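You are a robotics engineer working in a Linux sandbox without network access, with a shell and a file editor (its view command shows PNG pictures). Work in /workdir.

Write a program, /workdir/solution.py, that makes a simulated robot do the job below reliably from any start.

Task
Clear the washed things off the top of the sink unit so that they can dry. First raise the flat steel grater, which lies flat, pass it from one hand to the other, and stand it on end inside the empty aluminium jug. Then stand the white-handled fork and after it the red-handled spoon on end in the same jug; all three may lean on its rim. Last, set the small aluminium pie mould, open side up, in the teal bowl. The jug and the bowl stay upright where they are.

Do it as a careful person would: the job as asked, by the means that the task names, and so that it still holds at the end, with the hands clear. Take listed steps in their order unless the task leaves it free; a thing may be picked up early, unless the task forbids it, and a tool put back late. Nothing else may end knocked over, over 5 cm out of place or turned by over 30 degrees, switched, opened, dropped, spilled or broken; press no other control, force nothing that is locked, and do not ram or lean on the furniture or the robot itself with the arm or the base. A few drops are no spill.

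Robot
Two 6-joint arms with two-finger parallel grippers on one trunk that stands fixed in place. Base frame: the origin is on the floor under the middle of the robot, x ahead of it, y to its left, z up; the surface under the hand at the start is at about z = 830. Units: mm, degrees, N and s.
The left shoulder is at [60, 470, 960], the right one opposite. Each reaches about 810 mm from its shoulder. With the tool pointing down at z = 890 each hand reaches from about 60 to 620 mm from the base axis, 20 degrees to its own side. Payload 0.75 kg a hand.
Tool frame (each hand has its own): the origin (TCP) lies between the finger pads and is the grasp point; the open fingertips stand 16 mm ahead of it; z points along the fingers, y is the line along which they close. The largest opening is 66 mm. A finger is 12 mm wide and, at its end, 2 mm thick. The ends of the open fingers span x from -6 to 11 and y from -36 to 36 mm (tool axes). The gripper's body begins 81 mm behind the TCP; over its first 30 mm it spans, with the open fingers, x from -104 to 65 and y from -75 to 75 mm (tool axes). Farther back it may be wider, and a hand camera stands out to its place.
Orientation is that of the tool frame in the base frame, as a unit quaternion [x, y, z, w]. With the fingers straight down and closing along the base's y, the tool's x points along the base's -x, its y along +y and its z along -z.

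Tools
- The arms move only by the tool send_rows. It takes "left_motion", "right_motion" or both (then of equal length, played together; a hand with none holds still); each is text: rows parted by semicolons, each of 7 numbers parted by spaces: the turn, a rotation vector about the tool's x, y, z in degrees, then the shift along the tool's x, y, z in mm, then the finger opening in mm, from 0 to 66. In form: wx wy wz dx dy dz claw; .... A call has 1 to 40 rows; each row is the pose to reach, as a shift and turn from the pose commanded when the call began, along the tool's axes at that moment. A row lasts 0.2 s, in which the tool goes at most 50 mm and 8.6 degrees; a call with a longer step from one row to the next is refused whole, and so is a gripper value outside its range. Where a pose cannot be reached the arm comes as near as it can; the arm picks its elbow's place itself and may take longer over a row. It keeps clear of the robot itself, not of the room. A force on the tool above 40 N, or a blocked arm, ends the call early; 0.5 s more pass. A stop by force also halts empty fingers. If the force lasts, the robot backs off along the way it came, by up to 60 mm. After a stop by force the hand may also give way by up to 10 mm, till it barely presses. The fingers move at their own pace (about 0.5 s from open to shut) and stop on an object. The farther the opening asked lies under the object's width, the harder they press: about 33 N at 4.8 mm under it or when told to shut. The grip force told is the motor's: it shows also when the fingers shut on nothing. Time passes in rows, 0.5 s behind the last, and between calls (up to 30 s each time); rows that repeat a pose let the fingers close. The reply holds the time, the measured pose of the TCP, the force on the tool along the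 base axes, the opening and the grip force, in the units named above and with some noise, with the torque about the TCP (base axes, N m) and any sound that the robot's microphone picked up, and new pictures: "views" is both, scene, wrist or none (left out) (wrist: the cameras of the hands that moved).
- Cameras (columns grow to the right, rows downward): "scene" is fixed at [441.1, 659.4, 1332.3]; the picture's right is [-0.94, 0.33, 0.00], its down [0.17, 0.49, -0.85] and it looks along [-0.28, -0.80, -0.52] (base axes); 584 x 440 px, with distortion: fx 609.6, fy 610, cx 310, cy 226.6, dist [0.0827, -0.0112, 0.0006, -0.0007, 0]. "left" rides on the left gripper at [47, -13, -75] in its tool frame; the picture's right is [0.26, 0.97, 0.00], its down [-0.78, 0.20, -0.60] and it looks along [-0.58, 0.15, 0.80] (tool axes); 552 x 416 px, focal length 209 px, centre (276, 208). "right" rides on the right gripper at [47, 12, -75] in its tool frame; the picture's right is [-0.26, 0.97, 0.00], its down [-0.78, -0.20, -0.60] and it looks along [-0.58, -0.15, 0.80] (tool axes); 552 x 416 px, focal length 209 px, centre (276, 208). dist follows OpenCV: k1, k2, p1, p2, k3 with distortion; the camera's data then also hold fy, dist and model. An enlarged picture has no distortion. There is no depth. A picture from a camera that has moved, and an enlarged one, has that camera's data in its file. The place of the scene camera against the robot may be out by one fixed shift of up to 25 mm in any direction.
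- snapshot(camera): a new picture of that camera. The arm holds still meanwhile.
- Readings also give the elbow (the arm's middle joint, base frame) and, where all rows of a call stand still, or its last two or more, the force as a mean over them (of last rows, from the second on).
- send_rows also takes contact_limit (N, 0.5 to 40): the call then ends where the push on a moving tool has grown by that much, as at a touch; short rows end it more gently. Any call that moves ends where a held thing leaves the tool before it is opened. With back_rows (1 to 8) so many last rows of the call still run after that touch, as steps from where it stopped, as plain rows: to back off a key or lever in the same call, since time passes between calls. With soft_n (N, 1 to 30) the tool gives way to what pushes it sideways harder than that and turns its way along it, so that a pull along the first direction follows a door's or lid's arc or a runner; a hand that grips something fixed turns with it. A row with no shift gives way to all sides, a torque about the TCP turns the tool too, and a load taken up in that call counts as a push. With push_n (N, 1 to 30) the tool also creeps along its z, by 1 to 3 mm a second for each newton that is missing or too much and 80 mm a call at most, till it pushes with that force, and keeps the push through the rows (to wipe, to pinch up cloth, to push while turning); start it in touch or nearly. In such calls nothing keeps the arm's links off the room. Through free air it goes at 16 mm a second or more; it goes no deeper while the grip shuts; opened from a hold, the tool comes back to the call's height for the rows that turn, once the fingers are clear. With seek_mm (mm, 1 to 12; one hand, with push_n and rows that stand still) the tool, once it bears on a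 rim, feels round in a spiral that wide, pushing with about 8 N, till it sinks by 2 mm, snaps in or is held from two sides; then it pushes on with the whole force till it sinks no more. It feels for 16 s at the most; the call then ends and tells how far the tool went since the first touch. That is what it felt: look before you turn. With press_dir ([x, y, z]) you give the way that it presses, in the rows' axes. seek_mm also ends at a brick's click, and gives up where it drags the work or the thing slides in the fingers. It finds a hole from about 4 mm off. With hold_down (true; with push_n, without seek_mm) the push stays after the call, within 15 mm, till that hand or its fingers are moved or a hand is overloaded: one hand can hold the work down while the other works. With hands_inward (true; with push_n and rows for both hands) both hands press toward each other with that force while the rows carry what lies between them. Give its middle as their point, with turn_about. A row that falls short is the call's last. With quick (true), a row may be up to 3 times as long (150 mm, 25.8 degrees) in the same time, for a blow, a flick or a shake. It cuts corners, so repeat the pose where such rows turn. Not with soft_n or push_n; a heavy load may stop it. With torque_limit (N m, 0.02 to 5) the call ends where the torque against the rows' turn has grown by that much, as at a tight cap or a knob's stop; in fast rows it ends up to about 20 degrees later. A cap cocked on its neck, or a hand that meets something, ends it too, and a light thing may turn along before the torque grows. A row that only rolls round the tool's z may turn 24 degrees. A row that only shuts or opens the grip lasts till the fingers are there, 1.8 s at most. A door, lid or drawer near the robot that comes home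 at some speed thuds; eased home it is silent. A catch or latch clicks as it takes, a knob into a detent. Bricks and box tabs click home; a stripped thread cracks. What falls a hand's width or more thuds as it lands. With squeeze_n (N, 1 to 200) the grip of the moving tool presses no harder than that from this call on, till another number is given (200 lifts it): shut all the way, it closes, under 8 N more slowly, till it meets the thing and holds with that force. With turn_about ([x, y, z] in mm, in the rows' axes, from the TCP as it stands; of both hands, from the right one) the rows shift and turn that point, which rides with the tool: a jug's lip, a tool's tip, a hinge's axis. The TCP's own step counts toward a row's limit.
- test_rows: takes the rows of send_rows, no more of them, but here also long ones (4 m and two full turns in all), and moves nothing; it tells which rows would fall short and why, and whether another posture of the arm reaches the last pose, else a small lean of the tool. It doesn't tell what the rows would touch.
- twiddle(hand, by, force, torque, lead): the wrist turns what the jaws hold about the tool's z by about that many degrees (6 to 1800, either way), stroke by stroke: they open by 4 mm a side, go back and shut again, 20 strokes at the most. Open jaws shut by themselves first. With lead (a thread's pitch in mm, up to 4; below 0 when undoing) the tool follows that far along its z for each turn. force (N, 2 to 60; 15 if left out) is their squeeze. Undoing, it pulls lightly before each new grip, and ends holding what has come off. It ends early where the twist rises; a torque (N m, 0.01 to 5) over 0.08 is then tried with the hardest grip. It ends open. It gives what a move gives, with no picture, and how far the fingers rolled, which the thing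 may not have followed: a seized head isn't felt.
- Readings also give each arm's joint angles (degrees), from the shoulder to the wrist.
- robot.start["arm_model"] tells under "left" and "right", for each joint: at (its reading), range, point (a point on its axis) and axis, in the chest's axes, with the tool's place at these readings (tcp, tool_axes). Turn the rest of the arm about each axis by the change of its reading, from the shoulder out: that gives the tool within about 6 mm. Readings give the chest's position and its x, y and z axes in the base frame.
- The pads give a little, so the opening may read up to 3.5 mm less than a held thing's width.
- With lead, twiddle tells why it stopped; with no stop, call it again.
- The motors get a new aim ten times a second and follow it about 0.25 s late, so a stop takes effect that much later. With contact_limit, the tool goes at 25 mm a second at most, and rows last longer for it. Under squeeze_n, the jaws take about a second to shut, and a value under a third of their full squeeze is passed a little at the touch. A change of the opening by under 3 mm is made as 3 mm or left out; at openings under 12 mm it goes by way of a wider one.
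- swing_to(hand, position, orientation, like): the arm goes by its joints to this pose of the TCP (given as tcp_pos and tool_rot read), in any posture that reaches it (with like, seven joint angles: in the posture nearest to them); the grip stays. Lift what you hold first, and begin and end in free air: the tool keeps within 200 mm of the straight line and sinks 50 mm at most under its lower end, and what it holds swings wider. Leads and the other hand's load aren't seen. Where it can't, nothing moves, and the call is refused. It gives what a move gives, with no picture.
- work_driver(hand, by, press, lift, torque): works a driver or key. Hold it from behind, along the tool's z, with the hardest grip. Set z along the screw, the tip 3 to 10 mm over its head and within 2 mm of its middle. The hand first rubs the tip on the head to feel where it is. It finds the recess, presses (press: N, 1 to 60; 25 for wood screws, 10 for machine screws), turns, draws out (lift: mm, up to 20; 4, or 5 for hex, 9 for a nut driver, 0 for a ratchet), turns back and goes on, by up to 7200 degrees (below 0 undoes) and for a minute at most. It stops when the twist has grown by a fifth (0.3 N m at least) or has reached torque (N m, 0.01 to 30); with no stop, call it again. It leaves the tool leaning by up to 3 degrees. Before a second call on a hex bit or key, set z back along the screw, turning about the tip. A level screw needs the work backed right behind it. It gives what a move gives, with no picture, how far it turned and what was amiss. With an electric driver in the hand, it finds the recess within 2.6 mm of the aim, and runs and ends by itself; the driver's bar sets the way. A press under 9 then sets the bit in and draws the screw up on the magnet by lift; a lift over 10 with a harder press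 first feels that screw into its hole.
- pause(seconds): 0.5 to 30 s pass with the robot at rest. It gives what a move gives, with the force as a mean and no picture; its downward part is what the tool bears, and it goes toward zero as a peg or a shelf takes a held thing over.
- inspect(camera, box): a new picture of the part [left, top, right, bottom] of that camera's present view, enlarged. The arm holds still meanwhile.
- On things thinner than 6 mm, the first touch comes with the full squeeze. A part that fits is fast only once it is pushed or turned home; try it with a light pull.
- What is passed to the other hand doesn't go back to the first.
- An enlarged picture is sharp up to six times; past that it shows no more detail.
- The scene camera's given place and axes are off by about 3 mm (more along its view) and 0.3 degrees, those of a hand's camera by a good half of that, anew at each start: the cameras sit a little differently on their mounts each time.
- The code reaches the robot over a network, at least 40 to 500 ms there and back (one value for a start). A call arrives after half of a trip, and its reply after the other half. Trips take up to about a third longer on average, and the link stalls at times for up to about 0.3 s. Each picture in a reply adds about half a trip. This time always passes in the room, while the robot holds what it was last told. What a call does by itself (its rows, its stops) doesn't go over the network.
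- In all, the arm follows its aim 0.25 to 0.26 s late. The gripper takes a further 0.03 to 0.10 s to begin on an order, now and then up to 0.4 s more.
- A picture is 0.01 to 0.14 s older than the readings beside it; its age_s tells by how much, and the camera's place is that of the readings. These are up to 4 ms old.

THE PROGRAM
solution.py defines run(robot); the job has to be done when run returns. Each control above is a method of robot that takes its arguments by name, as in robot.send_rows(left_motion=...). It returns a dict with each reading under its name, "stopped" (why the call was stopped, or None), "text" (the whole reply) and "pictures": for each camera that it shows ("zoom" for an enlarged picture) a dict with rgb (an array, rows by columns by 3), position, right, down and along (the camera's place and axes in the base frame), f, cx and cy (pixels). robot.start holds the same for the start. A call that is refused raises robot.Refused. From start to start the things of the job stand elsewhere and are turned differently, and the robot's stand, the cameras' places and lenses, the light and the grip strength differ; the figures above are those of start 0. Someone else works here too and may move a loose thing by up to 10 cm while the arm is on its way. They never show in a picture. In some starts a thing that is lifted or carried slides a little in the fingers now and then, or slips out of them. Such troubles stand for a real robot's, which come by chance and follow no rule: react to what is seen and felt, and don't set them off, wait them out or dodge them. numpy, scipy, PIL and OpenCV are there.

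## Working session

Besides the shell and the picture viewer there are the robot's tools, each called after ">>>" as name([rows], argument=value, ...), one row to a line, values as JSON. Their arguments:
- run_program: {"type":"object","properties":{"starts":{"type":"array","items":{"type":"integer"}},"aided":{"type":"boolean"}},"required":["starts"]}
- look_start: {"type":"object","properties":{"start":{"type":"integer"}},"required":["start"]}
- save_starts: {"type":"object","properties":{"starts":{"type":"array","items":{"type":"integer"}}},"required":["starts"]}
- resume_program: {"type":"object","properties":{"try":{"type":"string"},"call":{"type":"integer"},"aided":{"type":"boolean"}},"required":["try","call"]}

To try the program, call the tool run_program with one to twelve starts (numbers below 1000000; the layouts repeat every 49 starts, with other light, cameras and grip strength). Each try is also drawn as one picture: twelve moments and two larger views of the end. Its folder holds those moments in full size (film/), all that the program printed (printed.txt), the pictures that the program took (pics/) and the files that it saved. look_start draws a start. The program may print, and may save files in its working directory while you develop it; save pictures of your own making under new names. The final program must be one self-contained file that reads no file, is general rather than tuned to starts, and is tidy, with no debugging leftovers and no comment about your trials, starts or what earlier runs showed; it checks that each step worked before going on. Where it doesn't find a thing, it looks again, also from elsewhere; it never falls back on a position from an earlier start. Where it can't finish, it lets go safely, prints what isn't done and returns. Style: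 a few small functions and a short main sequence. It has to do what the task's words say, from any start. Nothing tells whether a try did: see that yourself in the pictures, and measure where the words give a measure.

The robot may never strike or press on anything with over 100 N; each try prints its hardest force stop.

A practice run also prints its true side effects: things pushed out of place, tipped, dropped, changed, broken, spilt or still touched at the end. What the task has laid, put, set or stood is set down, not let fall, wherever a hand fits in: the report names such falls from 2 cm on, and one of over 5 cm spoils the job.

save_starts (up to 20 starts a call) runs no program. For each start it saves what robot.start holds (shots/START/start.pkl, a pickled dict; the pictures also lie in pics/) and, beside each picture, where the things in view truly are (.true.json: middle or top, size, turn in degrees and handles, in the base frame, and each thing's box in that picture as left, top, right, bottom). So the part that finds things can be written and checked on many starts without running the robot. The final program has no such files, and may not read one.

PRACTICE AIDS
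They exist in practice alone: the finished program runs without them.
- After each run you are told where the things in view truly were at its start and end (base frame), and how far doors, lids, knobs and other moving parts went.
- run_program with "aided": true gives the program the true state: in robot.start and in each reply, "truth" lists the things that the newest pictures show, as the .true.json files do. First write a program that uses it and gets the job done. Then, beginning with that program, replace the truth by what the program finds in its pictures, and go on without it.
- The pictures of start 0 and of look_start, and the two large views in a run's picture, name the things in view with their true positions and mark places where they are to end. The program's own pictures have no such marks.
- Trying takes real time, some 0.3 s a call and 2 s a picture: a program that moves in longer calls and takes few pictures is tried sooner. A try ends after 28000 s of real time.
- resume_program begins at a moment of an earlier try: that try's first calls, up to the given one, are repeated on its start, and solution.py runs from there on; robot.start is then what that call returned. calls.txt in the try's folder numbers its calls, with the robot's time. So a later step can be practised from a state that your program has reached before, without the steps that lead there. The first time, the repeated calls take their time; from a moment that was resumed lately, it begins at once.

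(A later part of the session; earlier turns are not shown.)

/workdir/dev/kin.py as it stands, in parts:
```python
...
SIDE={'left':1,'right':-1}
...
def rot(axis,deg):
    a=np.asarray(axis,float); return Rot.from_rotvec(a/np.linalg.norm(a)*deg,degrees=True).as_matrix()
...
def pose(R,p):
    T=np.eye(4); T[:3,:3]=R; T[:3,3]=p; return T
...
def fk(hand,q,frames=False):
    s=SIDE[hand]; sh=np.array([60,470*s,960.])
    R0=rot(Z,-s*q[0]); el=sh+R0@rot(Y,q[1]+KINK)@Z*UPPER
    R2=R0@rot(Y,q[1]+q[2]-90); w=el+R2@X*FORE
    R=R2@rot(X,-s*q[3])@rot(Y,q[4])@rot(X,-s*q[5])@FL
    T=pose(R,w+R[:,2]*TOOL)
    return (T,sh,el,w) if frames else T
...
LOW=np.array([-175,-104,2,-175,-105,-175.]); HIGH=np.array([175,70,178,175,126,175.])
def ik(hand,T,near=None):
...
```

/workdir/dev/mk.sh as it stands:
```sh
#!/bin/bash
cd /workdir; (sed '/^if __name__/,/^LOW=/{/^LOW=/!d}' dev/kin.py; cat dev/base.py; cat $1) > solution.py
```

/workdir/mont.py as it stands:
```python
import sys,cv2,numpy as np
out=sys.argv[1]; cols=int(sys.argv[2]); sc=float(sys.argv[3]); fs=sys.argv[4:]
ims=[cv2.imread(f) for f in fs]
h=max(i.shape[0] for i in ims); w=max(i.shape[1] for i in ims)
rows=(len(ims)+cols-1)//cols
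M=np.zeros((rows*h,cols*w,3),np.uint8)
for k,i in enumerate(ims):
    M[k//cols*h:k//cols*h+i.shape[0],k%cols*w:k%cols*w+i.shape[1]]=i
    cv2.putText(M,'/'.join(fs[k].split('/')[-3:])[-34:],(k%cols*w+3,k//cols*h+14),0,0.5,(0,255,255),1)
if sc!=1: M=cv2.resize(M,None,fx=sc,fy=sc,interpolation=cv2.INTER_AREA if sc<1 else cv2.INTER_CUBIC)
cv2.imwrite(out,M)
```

View /workdir/v/c.png

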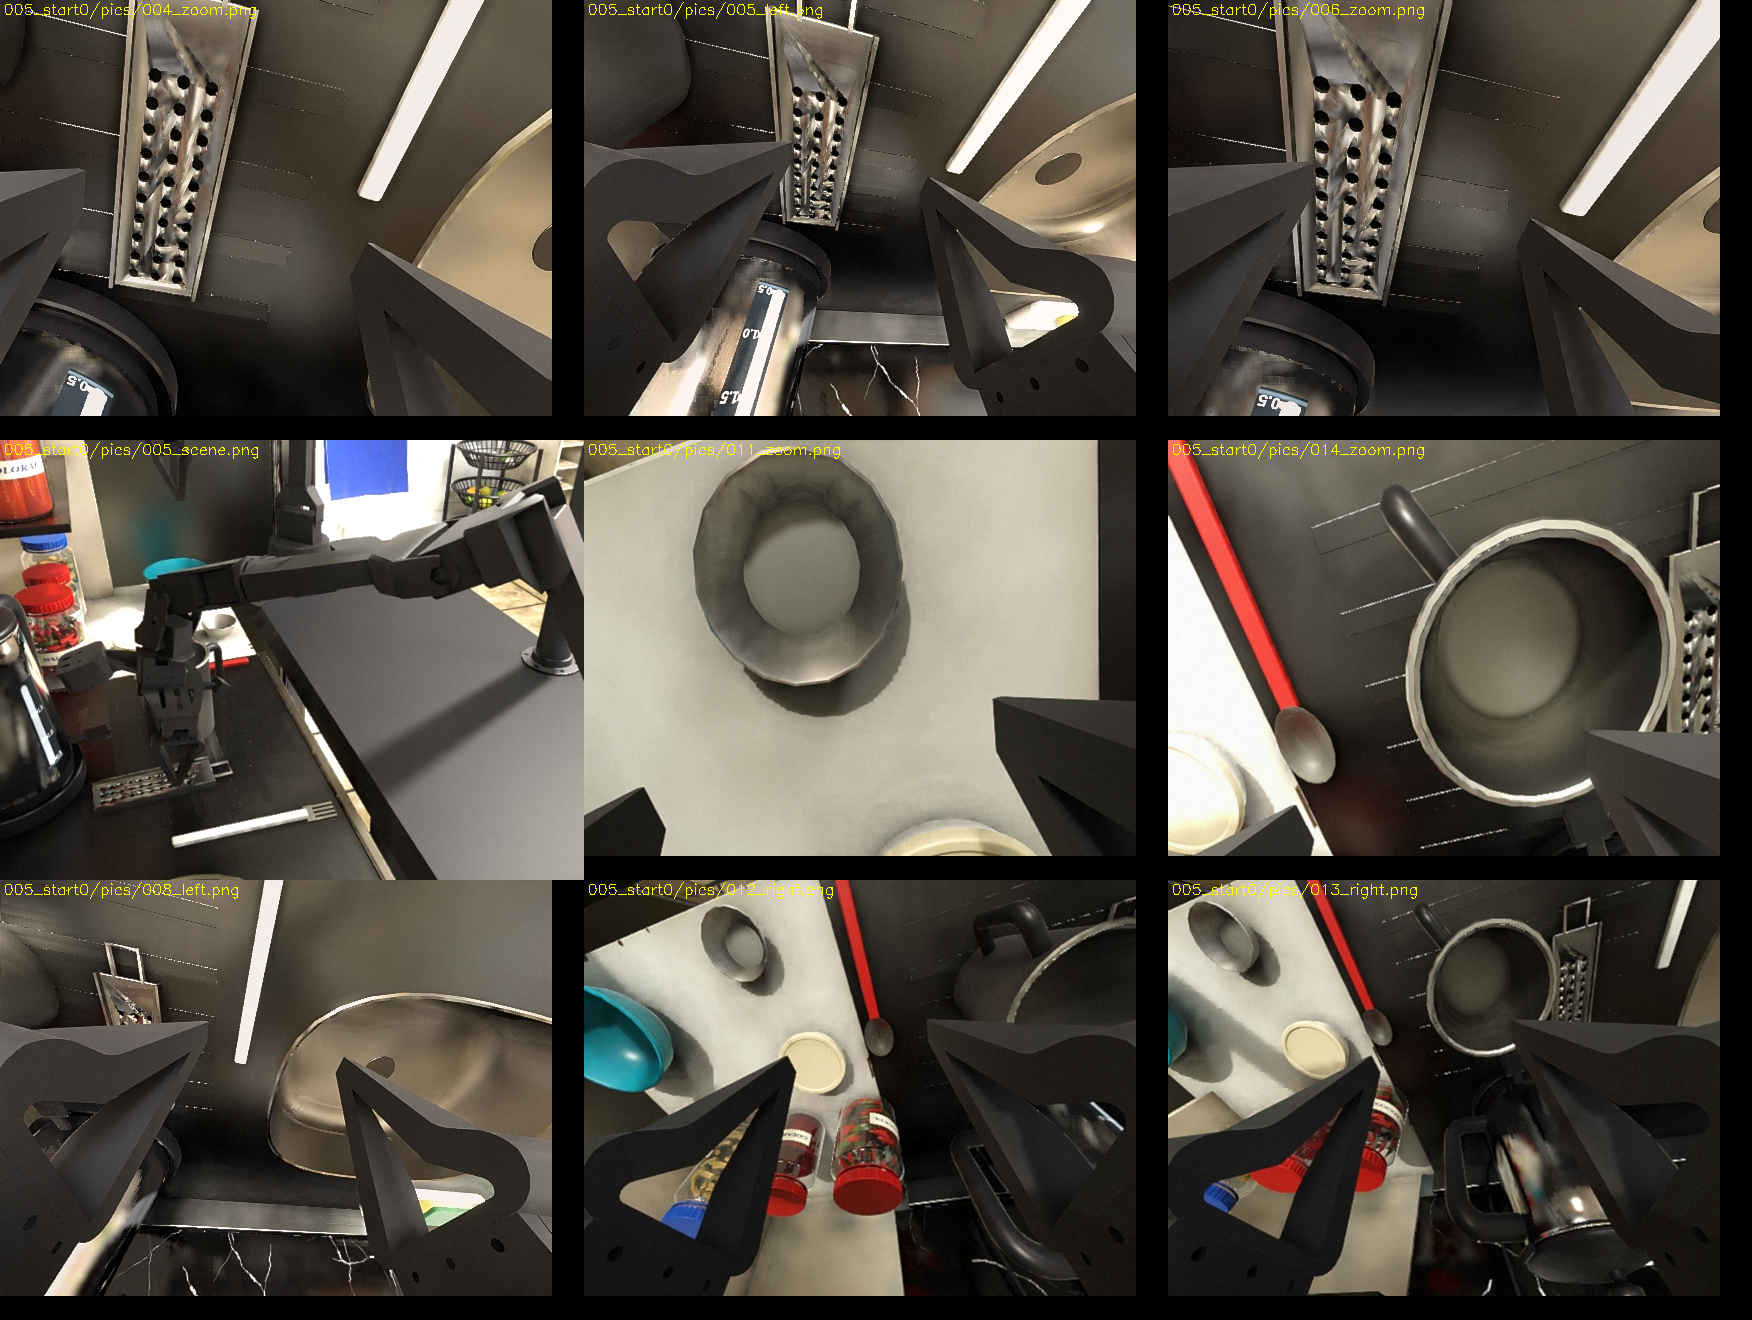

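```bash
cd /workdir && cat > dev/truecam.py <<'E'
import sys,pickle,json,numpy as np
sys.path.insert(0,'/workdir/dev')
from kin import *
from scipy.optimize import least_squares
def ring(a,b,z,n=72,c=(0,0)):
    t=np.linspace(0,2*np.pi,n,endpoint=False); return np.c_[c[0]+a*np.cos(t),c[1]+b*np.sin(t),np.full(n,z)]
def boxp(x0,x1,y,z0,z1): return np.array([[x,yy,z] for x in(x0,x1) for yy in(-y,y) for z in(z0,z1)],float)
def shape(t):
    n=t['name']; 
    if 'size' not in t or 'centre' not in t: return None
    a,b,c=np.array(t['size'])/2
    if n=='lid': P=np.r_[ring(a,b,c-1),ring(a,b,-c)]
    elif n=='bowl': P=np.r_[ring(a,b,c-1),ring(a*.5,b*.5,-c)]
    elif n=='pie mould': P=np.r_[ring(a,b,c-.5),ring(a*.65,b*.65,-c)]
    elif n=='fork': P=np.r_[boxp(-a,a-45,6,-c,c),boxp(a-45,a,b,-c,-c+2)]
    elif n=='spoon': P=np.r_[boxp(-a,a-50,6,-c,c),ring(25,18,0,c=(a-25,0))]
    elif n=='flat grater':
        P=np.r_[boxp(-a+26+0*a,0,0,0,0)[:0],boxp(-c+27,c,a,-2,2),boxp(-c,-c+27,12,-2,2)]
        return P@rot(Z,t['yaw']+90).T+t['centre']
    elif n=='aluminium jug': P=np.r_[ring(47,47,c-1,c=(-18,0)),ring(42,42,-c+3,c=(-18,0)),boxp(50,65,6,-35,40)]
    else: return None
    return P@rot(Z,t['yaw']).T+t['centre']
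def camT(p): 
    R=np.c_[p['right'],p['down'],p['along']]; U,_,V=np.linalg.svd(R); return pose(U@V,p['position'])
def proj(T,p,P):
    c=(P-T[:3,3])@T[:3,:3]; return np.c_[p['cx']+p['f']*c[:,0]/c[:,2],p['cy']+p['f']*c[:,1]/c[:,2]]
def fit(p,things,Ttool,verbose=False):
    C=np.linalg.inv(Ttool)@camT(p); obs=[(shape(t),np.array(t['box'],float),t['name']) for t in things if 'box' in t and shape(t) is not None]
    def res(x):
        T=Ttool@pose(Rot.from_rotvec(x[:3],degrees=True).as_matrix(),x[3:])@C; r=[]
        for P,b,n in obs:
            u=proj(T,p,P); m=np.r_[u.min(0),u.max(0)]; ok=np.r_[b[:2]>1,b[2]<550,b[3]<414]
            r+=list((m-b-[0,0,0,0])*ok)
        return np.r_[r,x[3:]/30]
    x=np.zeros(6)
    for fs in (8,3,1): x=least_squares(res,x,loss='cauchy',f_scale=fs).x
    r=res(x)
    if verbose: print([(n,np.round(r[4*i:4*i+4],1).tolist()) for i,(P,b,n) in enumerate(obs)])
    return x,((np.abs(r)<1.5)&(r!=0)).sum()-3,(r!=0).sum()-3
if __name__=='__main__':
  for h in ['right','left']:
    for s in range(0,20):
        st=pickle.load(open(f'shots/{s}/start.pkl','rb')); th=json.load(open(f'shots/{s}/pics/000_{h}.true.json'))['things']
        T=pose(Rot.from_quat(st[h+'_tool_rot']).as_matrix(),st[h+'_tcp_pos'])
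        x,a,b=fit(st['pictures'][h],th,T,s==0)
        print(h,s,'rot(tool)',np.round(x[:3],1),'shift(tool)',np.round(x[3:],1),a,b)
E
python3 dev/truecam.py
```

```text
[('flat grater', [-49.3, -0.0, 0.0, 107.7]), ('spoon', [1.5, 0.3, -1.5, 2.7]), ('pie mould', [1.4, 1.7, -0.4, -1.1]), ('bowl', [-0.1, 0.4, -4.4, -0.7]), ('aluminium jug', [0.7, -0.5, 0.0, 14.1]), ('lid', [0.2, 0.0, -1.0, -1.4]), ('lid', [-0.4, -0.4, 0.0, 0.7]), ('lid', [1.0, 0.2, 0.1, -0.9]), ('lid', [-9.9, 0.5, -0.3, 0.2])]
right 0 rot(tool) [-1.4  2.1 -0.2] shift(tool) [ 3.2 -8.7  3.8] 26 34
right 1 rot(tool) [-3.8  2.8  3.2] shift(tool) [ 3.9 -1.   1.9] 25 37
right 2 rot(tool) [-6.1  1.5 -2.5] shift(tool) [ 0.3 -1.6 -2.3] 22 32
right 3 rot(tool) [-4.7  0.2 -3.6] shift(tool) [ 0.5 -8.  -3.7] 17 31
right 4 rot(tool) [-2.  -0.7 -0.4] shift(tool) [8.3 4.1 1.1] 18 30
right 5 rot(tool) [ 0.1  1.4 -4.1] shift(tool) [-1.7 -7.  -1.1] 15 26
right 6 rot(tool) [-4.1 -1.4  0.8] shift(tool) [6.1 6.  2.4] 23 32
right 7 rot(tool) [-4.8 -1.8 -2.8] shift(tool) [ 2.7 -7.2  0.1] 15 23
right 8 rot(tool) [-0.7  2.4 -1.8] shift(tool) [-3.7 -9.4  3.5] 21 31
right 9 rot(tool) [-1.8 -1.6 -3. ] shift(tool) [  0.2 -16.5   0.2] 19 32
right 10 rot(tool) [-1.6 -0.6  0.4] shift(tool) [ 4.  -0.3  4.4] 25 32
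right 11 rot(tool) [ 1.1 -2.5 -0.1] shift(tool) [-1.3 -0.9  2.1] 22 31
right 12 rot(tool) [ 1.   1.3 -2. ] shift(tool) [-2.5 -4.4  1.9] 14 24
right 13 rot(tool) [ 0.6 -2.2 -1.2] shift(tool) [ 0.4 -4.9  8.5] 24 31
right 14 rot(tool) [-1.  -0.3 -0.1] shift(tool) [3.7 2.5 4.9] 21 32
right 15 rot(tool) [-2.5  4.8 -0.3] shift(tool) [ -1.2   6.7 -13.3] 23 36
right 16 rot(tool) [ 0.5 -2.9 -5.4] shift(tool) [ 2.6 -3.  -0.1] 21 31
right 17 rot(tool) [-0.1 -3.7 -0.8] shift(tool) [4.9 4.6 6.8] 24 33
right 18 rot(tool) [ 2.7 -4.1  0.9] shift(tool) [-1.1 11.6 10.5] 12 21
right 19 rot(tool) [ 3.3 -2.1 -0. ] shift(tool) [ 4.5 -3.4 -1.4] 19 27
[('flat grater', [1.0, -0.3, -0.2, 3.1]), ('fork', [0.6, 1.5, -3.7, 2.3]), ('spoon', [-0.2, -0.0, 2.3, 20.5]), ('aluminium jug', [-5.2, -8.2, -0.4, -1.0]), ('lid', [-89.0, 0.6, 0.6, 40.2]), ('lid', [-0.0, -0.9, -0.1, 35.0])]
left 0 rot(tool) [-3.9  3.9  2. ] shift(tool) [-19.6  -2.1  -1.8] 11 22
left 1 rot(tool) [ 2.  -1.7 -1.8] shift(tool) [ 9.9 -2.   4.7] 18 28
left 2 rot(tool) [ 1.3 -1.1  2.7] shift(tool) [10.8  9.5  4.9] 13 26
left 3 rot(tool) [-0.3  0.5 -2.6] shift(tool) [-7.7  6.6 -7.3] 14 22
left 4 rot(tool) [-0.3 11.1 -3.5] shift(tool) [-29.  -11.2 -27.8] 9 17
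left 5 rot(tool) [0. 0. 0.] shift(tool) [0. 0. 0.] -3 -3
left 6 rot(tool) [1.7 0.7 0.9] shift(tool) [-4.6  3.5  1.2] 8 18
left 7 rot(tool) [-1.9 -1.9 -0.3] shift(tool) [0.3 6.1 3.7] 10 15
left 8 rot(tool) [1.5 1.1 0.8] shift(tool) [-0.1  1.4  3.1] 14 27
left 9 rot(tool) [0. 0. 0.] shift(tool) [0. 0. 0.] -3 -3
left 10 rot(tool) [-3.2  2.8  3.1] shift(tool) [-7.6  7.5 -0.1] 11 19
left 11 rot(tool) [-2.5  4.2 -1.7] shift(tool) [-14.7   2.3  -3.6] 10 20
left 12 rot(tool) [ 5.5 15.9  3.5] shift(tool) [-43.8  20.2   9. ] 9 14
left 13 rot(tool) [ 0.   1.4 -3.3] shift(tool) [-8.  -4.5 -4. ] 11 20
left 14 rot(tool) [0. 0. 0.] shift(tool) [0. 0. 0.] -3 -3
left 15 rot(tool) [0. 0. 0.] shift(tool) [0. 0. 0.] -3 -3
left 16 rot(tool) [0. 0. 0.] shift(tool) [0. 0. 0.] -3 -3
left 17 rot(tool) [-2.   0.4  0.4] shift(tool) [-0.3 -4.9  1.2] 13 19
left 18 rot(tool) [ 2.   2.2 -2.2] shift(tool) [-4.6  1.5 -4.5] 9 12
left 19 rot(tool) [-2.2 -0.6  0.8] shift(tool) [-0.4  3.3 -0. ] 11 17
```

```bash
cd /workdir && cat > dev/base.py <<'E'
import pickle
DOWN=np.diag([-1.,1,-1])
def tool(p,yaw=0,pitch=0,roll=0): return pose(rot(Z,yaw)@DOWN@rot(Y,pitch)@rot(X,roll),p)
def ang(A,B): return np.degrees(Rot.from_matrix(A[:3,:3].T@B[:3,:3]).magnitude())
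class Rig:
    def __init__(s,robot):
        s.robot=robot; s.last=robot.start; s.log=[]; s.gap={'left':66,'right':66}
        s.C={h:pose(DOWN,s.T(h)[:3,3]) for h in SIDE}
        s.keep(robot.start,'start')
    def keep(s,r,tag):
        s.last={**s.last,**r}; s.log.append((tag,dict(r),{h:s.C[h].copy() for h in SIDE})); return r
    def T(s,h): return pose(Rot.from_quat(s.last[h+'_tool_rot']).as_matrix(),s.last[h+'_tcp_pos'])
    def q(s,h): return np.array(s.last[h+'_joint angles'])[[0,1,3,4,5,6]]
    def send(s,h,path,gap=None,**kw):
        if gap is not None: s.gap[h]=gap
        views=kw.pop('views',None)
        while path:
            part,path=path[:40],path[40:]
            inv=np.linalg.inv(s.C[h]); out=[]
            for P in part:
                D=inv@P; out.append(' '.join('%.3f'%v for v in [*Rot.from_matrix(D[:3,:3]).as_rotvec(degrees=True),*D[:3,3],s.gap[h]]))
            if views and not path: kw['views']=views
            r=s.robot.send_rows(**{h+'_motion':';'.join(out)},**kw); s.C[h]=part[-1]; s.keep(r,'go '+h)
            if r['stopped']: print('STOP',r['text']); s.C[h]=s.T(h); break
        T=s.C[h]; E=np.linalg.inv(T)@s.T(h)
        print(h,np.round(T[:3,3]),'err',np.round(s.T(h)[:3,3]-T[:3,3],1),np.round(Rot.from_matrix(E[:3,:3]).as_rotvec(degrees=True),1),'F',r[h+'_ft_force'],'q',s.q(h).tolist(),'gap',r[h+'_finger_gap'],'t',r['t'])
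        return r
    def go(s,h,T,gap=None,mm=30,deg=6,hold=0,**kw):
        A=s.C[h]; rv=Rot.from_matrix(A[:3,:3].T@T[:3,:3]).as_rotvec(degrees=True)
        n=int(max(1,np.ceil(np.linalg.norm(T[:3,3]-A[:3,3])/mm),np.ceil(np.linalg.norm(rv)/deg)))
        path=[pose(A[:3,:3]@Rot.from_rotvec(rv*k/n,degrees=True).as_matrix(),A[:3,3]+(T[:3,3]-A[:3,3])*k/n) for k in range(1,n+1)]
        return s.send(h,path+[T]*hold,gap,**kw)
    def goq(s,h,q1,gap=None,hold=0,**kw):
        q0=ik(h,s.C[h],s.q(h))[0]; n=1
        while True:
            path=[fk(h,q0+(q1-q0)*k/n) for k in range(n+1)]
            if all(ang(a,b)<7.5 and np.linalg.norm(a[:3,3]-b[:3,3])<40 for a,b in zip(path,path[1:])): break
            n+=1
        return s.send(h,path[1:]+path[-1:]*hold,gap,**kw)
    def save(s): pickle.dump(s.log,open('log.pkl','wb'))
E
cat > dev/e2.py <<'E'
def run(robot):
    g=Rig(robot); rng=np.random.default_rng(1)
    park={'left':tool([250,400,1120]),'right':tool([250,-400,1120])}
    for h in SIDE: g.go(h,pose(DOWN,[*g.C[h][:2,3].clip(-999,330),1100])); g.go(h,park[h],views='wrist')
    for h in SIDE:
        s=SIDE[h]; k=0
        while k<22:
            big=k>=8
            p=[rng.uniform(220,360),s*rng.uniform(0,260 if s>0 else 400),rng.uniform(1010,1100)]
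            T=tool(p,rng.uniform(-120,120) if big else rng.uniform(-30,30),rng.uniform(-20,55) if big else rng.uniform(-10,25),rng.uniform(-25,25) if big else rng.uniform(-10,10))
            qs=[q for q in ik(h,T,g.q(h)) if q[4]>20 and q[2]>30 and abs(q[3])<100 and abs(q[5])<165]
            if not qs: continue
            q0=g.q(h); path=[fk(h,q0+(qs[0]-q0)*t) for t in np.linspace(0,1,20)]
            pts=np.array([[P@np.array([*c,1]) for c in ([0,0,16],[-104,0,-100],[65,0,-75],[0,75,-70],[0,-75,-70])] for P in path])
            if pts[...,2].min()<985 or pts[...,0].max()>455: continue
            g.goq(h,qs[0],hold=2,views='wrist'); k+=1
        g.goq(h,ik(h,park[h],g.q(h))[0])
    g.save()
E
dev/mk.sh dev/e2.py
```

```text
(no output)
```

>>> run_program(starts=[0,2,6], aided=true)

```text
start 0: the simulator could not run this start; take another

start 2: the simulator could not run this start; take another

start 6: the simulator could not run this start; take another
```

```bash
cd /workdir; ls runs; ls -la runs/*start{0,2,6} | head -60; free -m; df -h . | tail -1
```

```text
002_start1
004_start0
005_start0
006_start0
006_start2
006_start6
runs/004_start0:
total 900
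drwxr-xr-x 4 agent agent   4096 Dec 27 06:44 .
drwxr-xr-x 8 agent agent   4096 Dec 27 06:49 ..
-rw-r--r-- 1 agent agent     70 Jan  1  1970 calls.txt
drwxr-xr-x 2 agent agent   4096 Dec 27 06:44 film
-rw-r--r-- 1 agent agent 887684 Jan  1  1970 film.png
drwxr-xr-x 2 agent agent   4096 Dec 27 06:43 pics
-rw-r--r-- 1 agent agent   2673 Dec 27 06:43 printed.txt
-rw-r--r-- 1 agent agent   4618 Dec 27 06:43 solution.py

runs/005_start0:
total 12032
drwxr-xr-x 4 agent agent     4096 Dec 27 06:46 .
drwxr-xr-x 8 agent agent     4096 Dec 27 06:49 ..
-rw-r--r-- 1 agent agent      235 Jan  1  1970 calls.txt
drwxr-xr-x 2 agent agent     4096 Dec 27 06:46 film
-rw-r--r-- 1 agent agent  1037290 Jan  1  1970 film.png
-rw-r--r-- 1 agent agent 11246907 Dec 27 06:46 log.pkl
drwxr-xr-x 2 agent agent     4096 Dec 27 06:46 pics
-rw-r--r-- 1 agent agent     2866 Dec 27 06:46 printed.txt
-rw-r--r-- 1 agent agent     4631 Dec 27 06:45 solution.py

runs/006_start0:
total 28
drwxr-xr-x 4 agent agent 4096 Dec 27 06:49 .
drwxr-xr-x 8 agent agent 4096 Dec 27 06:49 ..
drwxr-xr-x 2 agent agent 4096 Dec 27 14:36 .link
drwxr-xr-x 2 agent agent 4096 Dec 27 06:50 pics
-rw-r--r-- 1 agent agent 1233 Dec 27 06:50 printed.txt
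-rw-r--r-- 1 agent agent 5506 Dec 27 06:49 solution.py

runs/006_start2:
total 28
drwxr-xr-x 4 agent agent 4096 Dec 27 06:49 .
drwxr-xr-x 8 agent agent 4096 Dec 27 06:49 ..
drwxr-xr-x 2 agent agent 4096 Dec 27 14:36 .link
drwxr-xr-x 2 agent agent 4096 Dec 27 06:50 pics
-rw-r--r-- 1 agent agent 1238 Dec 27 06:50 printed.txt
-rw-r--r-- 1 agent agent 5506 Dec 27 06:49 solution.py

runs/006_start6:
total 28
drwxr-xr-x 4 agent agent 4096 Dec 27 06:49 .
drwxr-xr-x 8 agent agent 4096 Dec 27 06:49 ..
drwxr-xr-x 2 agent agent 4096 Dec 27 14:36 .link
drwxr-xr-x 2 agent agent 4096 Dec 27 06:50 pics
-rw-r--r-- 1 agent agent 1229 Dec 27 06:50 printed.txt
-rw-r--r-- 1 agent agent 5506 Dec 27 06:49 solution.py
               total        used        free      shared  buff/cache   available
Mem:            3984         185        3902          13          35        3798
Swap:              0           0           0
/dev/vda        252G  1.5G   80G   2% /
```

```bash
cd /workdir && cat runs/006_start0/printed.txt; ps aux | head -20
```

```text
left [ 289.   26. 1100.] err [-0.5  1.2  1.3] [-0.5  0.3  0. ] F [-4.4, 9.1, -3.9] q [62.7, 43.0, 14.3, 0.0, 123.4, 62.7] gap 65.9 t 1.1
left [ 250.  400. 1120.] err [ 2.2 -1.   5.1] [0.1 0.5 0.2] F [9.9, -4.3, 7.6] q [20.0, -27.4, 103.7, 0.3, 104.1, 19.9] gap 65.9 t 4.6
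right [ 323. -266. 1100.] err [-0.4 -0.4 -2.3] [0.5 0.5 0. ] F [-5.0, -3.4, -7.2] q [37.8, -4.3, 87.8, -0.1, 97.3, 37.7] gap 65.9 t 5.6
right [ 250. -400. 1120.] err [ 3.5  2.7 -0.2] [0.1 0.3 0. ] F [9.3, 4.1, 6.0] q [20.6, -27.3, 104.7, 0.0, 103.0, 20.5] gap 65.9 t 7.6
left [ 292.  247. 1023.] err [-3.5  4.9  5.7] [-0.4  0.3  0.2] F [-8.0, 9.5, -4.1] q [43.4, -6.4, 103.4, 0.5, 85.3, 69.9] gap 65.9 t 10.0
left [ 336.  106. 1059.] err [-0.2  2.9  4.4] [-0.  -0.1 -0.3] F [-17.9, 21.5, -13.9] q [49.7, 33.4, 41.5, 7.7, 119.8, 24.7] gap 65.9 t 12.9
left [ 266.  205. 1037.] err [ 1.5 -1.1 -0.7] [-1.   0.9  0.3] F [9.7, -12.6, 4.8] q [55.1, -4.2, 99.6, -5.3, 84.4, 52.6] gap 65.9 t 15.1
left [ 248.   68. 1078.] err [2.7 3.5 5.1] [-0.3  0.1 -0.6] F [-9.2, 16.4, -9.7] q [59.2, 15.4, 66.0, 11.6, 96.7, 48.7] gap 65.9 t 17.1
left [ 355.  188. 1059.] err [ 0.7 -0.5 -4. ] [-0.5  1.6 -0.1] F [14.5, -12.3, 5.5] q [40.5, 5.0, 85.4, 6.7, 83.2, 26.3] gap 65.9 t 19.3
USER       PID %CPU %MEM    VSZ   RSS TTY      STAT START   TIME COMMAND
root         1  0.0  0.2  61644 11028 ?        S<Ll 06:12   0:14 /process_api --firecracker-init --addr 0.0.0.0:2024 --max-ws-buffer-size 32768 --block-local-connections --log-vsock-port 5002 --control-vsock-port 5001 --listen-vsock-port 2024 --tcp-readiness-only --auth-required
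root         2  0.0  0.0      0     0 ?        S    06:12   0:00 [kthreadd]
root         3  0.0  0.0      0     0 ?        S    06:12   0:00 [pool_workqueue_release]
root         4  0.0  0.0      0     0 ?        I<   06:12   0:00 [kworker/R-rcu_gp]
root         5  0.0  0.0      0     0 ?        I<   06:12   0:00 [kworker/R-sync_wq]
root         6  0.0  0.0      0     0 ?        I<   06:12   0:00 [kworker/R-kvfree_rcu_reclaim]
root         7  0.0  0.0      0     0 ?        I<   06:12   0:00 [kworker/R-slub_flushwq]
root         8  0.0  0.0      0     0 ?        I<   06:12   0:00 [kworker/R-netns]
root        10  0.0  0.0      0     0 ?        I<   06:12   0:00 [kworker/0:0H-kblockd]
root        12  0.0  0.0      0     0 ?        I    06:12   0:00 [kworker/u8:0-events_unbound]
root        13  0.0  0.0      0     0 ?        I<   06:12   0:00 [kworker/R-mm_percpu_wq]
root        14  0.0  0.0      0     0 ?        S    06:12   0:00 [ksoftirqd/0]
root        15  0.0  0.0      0     0 ?        I    06:12   0:00 [rcu_preempt]
root        16  0.0  0.0      0     0 ?        S    06:12   0:00 [rcu_exp_par_gp_kthread_worker/0]
root        17  0.0  0.0      0     0 ?        S    06:12   0:00 [rcu_exp_gp_kthread_worker]
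root        18  0.0  0.0      0     0 ?        S    06:12   0:00 [migration/0]
root        19  0.0  0.0      0     0 ?        I<   06:12   0:00 [kworker/R-vmap_drain]
root        20  0.0  0.0      0     0 ?        I<   06:12   0:00 [kworker/R-vmap_drain_helpers]
root        21  0.0  0.0      0     0 ?        S    06:12   0:00 [cpuhp/0]
```

```bash
cd /workdir && cat > dev/watchdog.py <<'E'


_run = run
def run(robot):
    import signal
    def _late(*a):
        raise SystemExit('watchdog')
    signal.signal(signal.SIGALRM, _late)
    signal.alarm(WATCHDOG)
    return _run(robot)
E
cat > dev/mk.sh <<'E'
#!/bin/bash
cd /workdir; (sed '/^if __name__/,/^LOW=/{/^LOW=/!d}' dev/kin.py; cat dev/base.py; cat $1; sed "s/WATCHDOG/${2:-500}/" dev/watchdog.py) > solution.py
E
cat > dev/mock.py <<'E'
import sys,pickle,numpy as np,runpy,os
sys.path.insert(0,'/workdir/dev')
from kin import *
class Mock:
    class Refused(Exception): pass
    def __init__(s,n=0):
        s.start=pickle.load(open(f'/workdir/shots/{n}/start.pkl','rb')); s.r=dict(s.start); s.n=0
        s.C={h:pose(Rot.from_quat(s.r[h+'_tool_rot']).as_matrix(),s.r[h+'_tcp_pos']) for h in SIDE}
    def send_rows(s,**k):
        s.n+=1
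        for h in SIDE:
            if not k.get(h+'_motion'): continue
            C=s.C[h]; prev=C; q=np.array(s.r[h+'_joint angles'])[[0,1,3,4,5,6]]
            rows=k[h+'_motion'].split(';'); assert len(rows)<=40
            for row in rows:
                v=np.array(row.split(),float); T=C@pose(Rot.from_rotvec(v[:3],degrees=True).as_matrix(),v[3:6])
                assert np.linalg.norm(T[:3,3]-prev[:3,3])<=50 and np.degrees(Rot.from_matrix(prev[:3,:3].T@T[:3,:3]).magnitude())<=8.6 and 0<=v[6]<=66
                prev=T; qs=ik(h,T,q)
                if not qs: print('MOCK unreachable',h,T[:3,3])
                else:
                    if np.abs(qs[0]-q).max()>30: print('MOCK jump',h,q.round(),qs[0].round())
                    q=qs[0]
            s.C[h]=T; s.r[h+'_tcp_pos']=T[:3,3].round(1).tolist(); s.r[h+'_tool_rot']=Rot.from_matrix(T[:3,:3]).as_quat().tolist()
            s.r[h+'_joint angles']=np.insert(q,2,0).round(1).tolist(); s.r[h+'_finger_gap']=v[6]
        return dict(s.r)
    def snapshot(s,camera): return {'pictures':s.r['pictures'],'stopped':None}
    def inspect(s,camera,box): return {'pictures':{'zoom':s.r['pictures'][camera]},'stopped':None}
    def pause(s,seconds): return dict(s.r)
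if __name__=='__main__':
    os.makedirs('/tmp/mock',exist_ok=True); os.chdir('/tmp/mock'); m=Mock(int(sys.argv[1]) if len(sys.argv)>1 else 0)
    runpy.run_path('/workdir/solution.py')['run'](m); print('mock calls',m.n)
E
cat > dev/e2.py <<'E'
def run(robot):
    g=Rig(robot); rng=np.random.default_rng(1)
    park={'left':tool([250,400,1120]),'right':tool([250,-400,1120])}
    for h in SIDE: g.go(h,park[h],views='wrist')
    for h in SIDE:
        s=SIDE[h]; k=0
        for _ in range(3000):
            if k>=18: break
            big=k>=6
            p=[rng.uniform(220,350),s*rng.uniform(0,260 if s>0 else 400),rng.uniform(1010,1100)]
            T=tool(p,rng.uniform(-120,120) if big else rng.uniform(-30,30),rng.uniform(-20,55) if big else rng.uniform(-10,25),rng.uniform(-25,25) if big else rng.uniform(-10,10))
            qs=[q for q in ik(h,T,g.q(h)) if q[4]>20 and q[2]>30 and abs(q[3])<100 and abs(q[5])<165]
            if not qs: continue
            q0=g.q(h); path=[fk(h,q0+(qs[0]-q0)*t) for t in np.linspace(0.15,1,12)]
            pts=np.array([[P@np.array([*c,1]) for c in ([0,0,16],[-104,0,-100],[65,0,-75],[0,75,-70],[0,-75,-70])] for P in path])
            if pts[...,2].min()<985 or pts[...,0].max()>455 or pts[-1,:,0].max()>440: continue
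            g.goq(h,qs[0],hold=2,views='wrist'); k+=1
        g.goq(h,ik(h,park[h],g.q(h))[0])
    g.save()
E
python3 - <<'E'
import re
s=open('/workdir/dev/base.py').read()
s=s.replace("q0=ik(h,s.C[h],s.q(h))[0]; n=1\n        while True:","q0=ik(h,s.C[h],s.q(h))[0]\n        for n in range(1,120):").replace("            n+=1\n","")
open('/workdir/dev/base.py','w').write(s)
E
dev/mk.sh dev/e2.py 500; time timeout 100 python3 dev/mock.py 0 | tail -22
```

```text
left [ 286.  204. 1037.] err [-0.1  0.2  2.1] [-0.6 -0.4 -0.3] F [1.4, -0.5, 0.4] q [37.5, 5.9, 90.6, 21.8, 97.9, 99.4] gap 66.0 t 0.0
left [ 250.  400. 1120.] err [ 0.4 -0.9  4.7] [-0.7  0.3  0. ] F [1.4, -0.5, 0.4] q [20.9, -27.7, 104.0, -0.5, 104.3, 20.8] gap 66.0 t 0.0
right [ 345. -161. 1037.] err [-0.3 -0.4 -1. ] [ 0.3  0.5 -0.1] F [0.4, -0.1, -0.3] q [50.6, 10.3, 81.7, -6.9, 86.0, 30.3] gap 66.0 t 0.0
right [ 244. -157. 1031.] err [-0.4 -0.5 -0.4] [ 0.3  0.5 -0.1] F [0.4, -0.1, -0.3] q [62.0, 7.1, 87.4, -4.6, 95.1, 41.2] gap 66.0 t 0.0
right [ 301. -277. 1057.] err [-0.3 -0.4  0.3] [ 0.5  0.2 -0. ] F [0.4, -0.1, -0.3] q [40.2, -3.3, 95.1, -2.6, 98.1, 51.3] gap 66.0 t 0.0
right [ 246. -395. 1078.] err [-0.2 -0.1  1.5] [0.5 0.3 0.1] F [0.4, -0.1, -0.3] q [15.1, -23.2, 110.3, 7.0, 103.7, 24.8] gap 66.0 t 0.0
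right [ 270. -202. 1012.] err [-0.5 -0.7 -0.2] [0.4 0.3 0.2] F [0.4, -0.1, -0.3] q [41.1, 6.2, 95.1, 18.9, 94.6, 41.4] gap 66.0 t 0.0
right [ 317. -177. 1029.] err [-0.4 -0.6 -0.6] [ 0.3  0.5 -0. ] F [0.4, -0.1, -0.3] q [48.9, -0.4, 97.2, -0.4, 73.6, 24.3] gap 66.0 t 0.0
right [ 267. -304. 1012.] err [-0.6 -0.7  0.6] [0.5 0.2 0.1] F [0.4, -0.1, -0.3] q [33.8, -13.9, 114.4, 6.4, 84.6, 45.8] gap 66.0 t 0.0
right [ 237.  -89. 1061.] err [-0.2 -0.3 -0.9] [0.4 0.1 0.3] F [0.4, -0.1, -0.3] q [48.8, 18.7, 73.5, 37.2, 102.8, 77.7] gap 66.0 t 0.0
right [ 332. -293. 1064.] err [-0.2 -0.3  0.1] [ 0.4 -0.2  0.3] F [0.4, -0.1, -0.3] q [10.1, -6.7, 105.8, 39.3, 89.4, 62.1] gap 66.0 t 0.0
right [ 230. -385. 1059.] err [-0.3 -0.4  1.5] [-0.1  0.5 -0.1] F [0.4, -0.1, -0.3] q [40.7, -23.0, 115.4, -13.8, 103.4, -27.4] gap 66.0 t 0.0
right [ 224.  -75. 1071.] err [-0.2 -0.2 -0.9] [ 0.3  0.4 -0.2] F [0.4, -0.1, -0.3] q [75.7, 24.9, 56.4, -19.6, 113.8, 54.7] gap 66.0 t 0.0
right [ 240. -204. 1023.] err [-0.5 -0.6  0. ] [0.  0.5 0.2] F [0.4, -0.1, -0.3] q [44.8, -5.5, 105.4, 18.1, 84.1, -9.7] gap 66.0 t 0.0
right [ 226.  -70. 1027.] err [-0.5 -0.6 -1. ] [ 0.4  0.4 -0.1] F [0.4, -0.1, -0.3] q [67.8, 36.2, 46.5, -0.7, 124.3, 55.8] gap 66.0 t 0.0
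right [ 235. -144. 1018.] err [-0.5 -0.6 -0.4] [0.3 0.5 0.1] F [0.4, -0.1, -0.3] q [56.5, -1.9, 101.1, 10.0, 74.8, 30.5] gap 66.0 t 0.0
right [ 257.  -39. 1077.] err [-0.2 -0.2 -1.4] [0.1 0.5 0.3] F [0.4, -0.1, -0.3] q [53.3, 36.5, 39.1, 34.0, 117.8, 35.3] gap 66.0 t 0.0
right [ 276. -274. 1024.] err [-0.4 -0.6  0.3] [ 0.5  0.2 -0.1] F [0.4, -0.1, -0.3] q [50.8, -28.1, 127.8, -15.1, 56.9, 80.4] gap 66.0 t 0.0
right [ 248. -166. 1052.] err [-0.2 -0.3 -0.4] [-0.4  0.4  0.2] F [0.4, -0.1, -0.3] q [49.9, 11.5, 80.2, 15.7, 107.4, -39.3] gap 66.0 t 0.0
right [ 237. -155. 1041.] err [-0.4 -0.5 -0.3] [-0.3  0.5  0.1] F [0.4, -0.1, -0.3] q [54.8, 14.4, 78.2, 11.3, 108.9, -31.3] gap 66.0 t 0.0
right [ 250. -400. 1120.] err [0.1 0.2 1.5] [ 0.5  0.3 -0. ] F [0.4, -0.1, -0.3] q [20.6, -28.0, 104.8, -0.3, 103.6, 20.5] gap 66.0 t 0.0
mock calls 40
real	0m2.838s
user	0m2.482s
sys	0m0.413s
```

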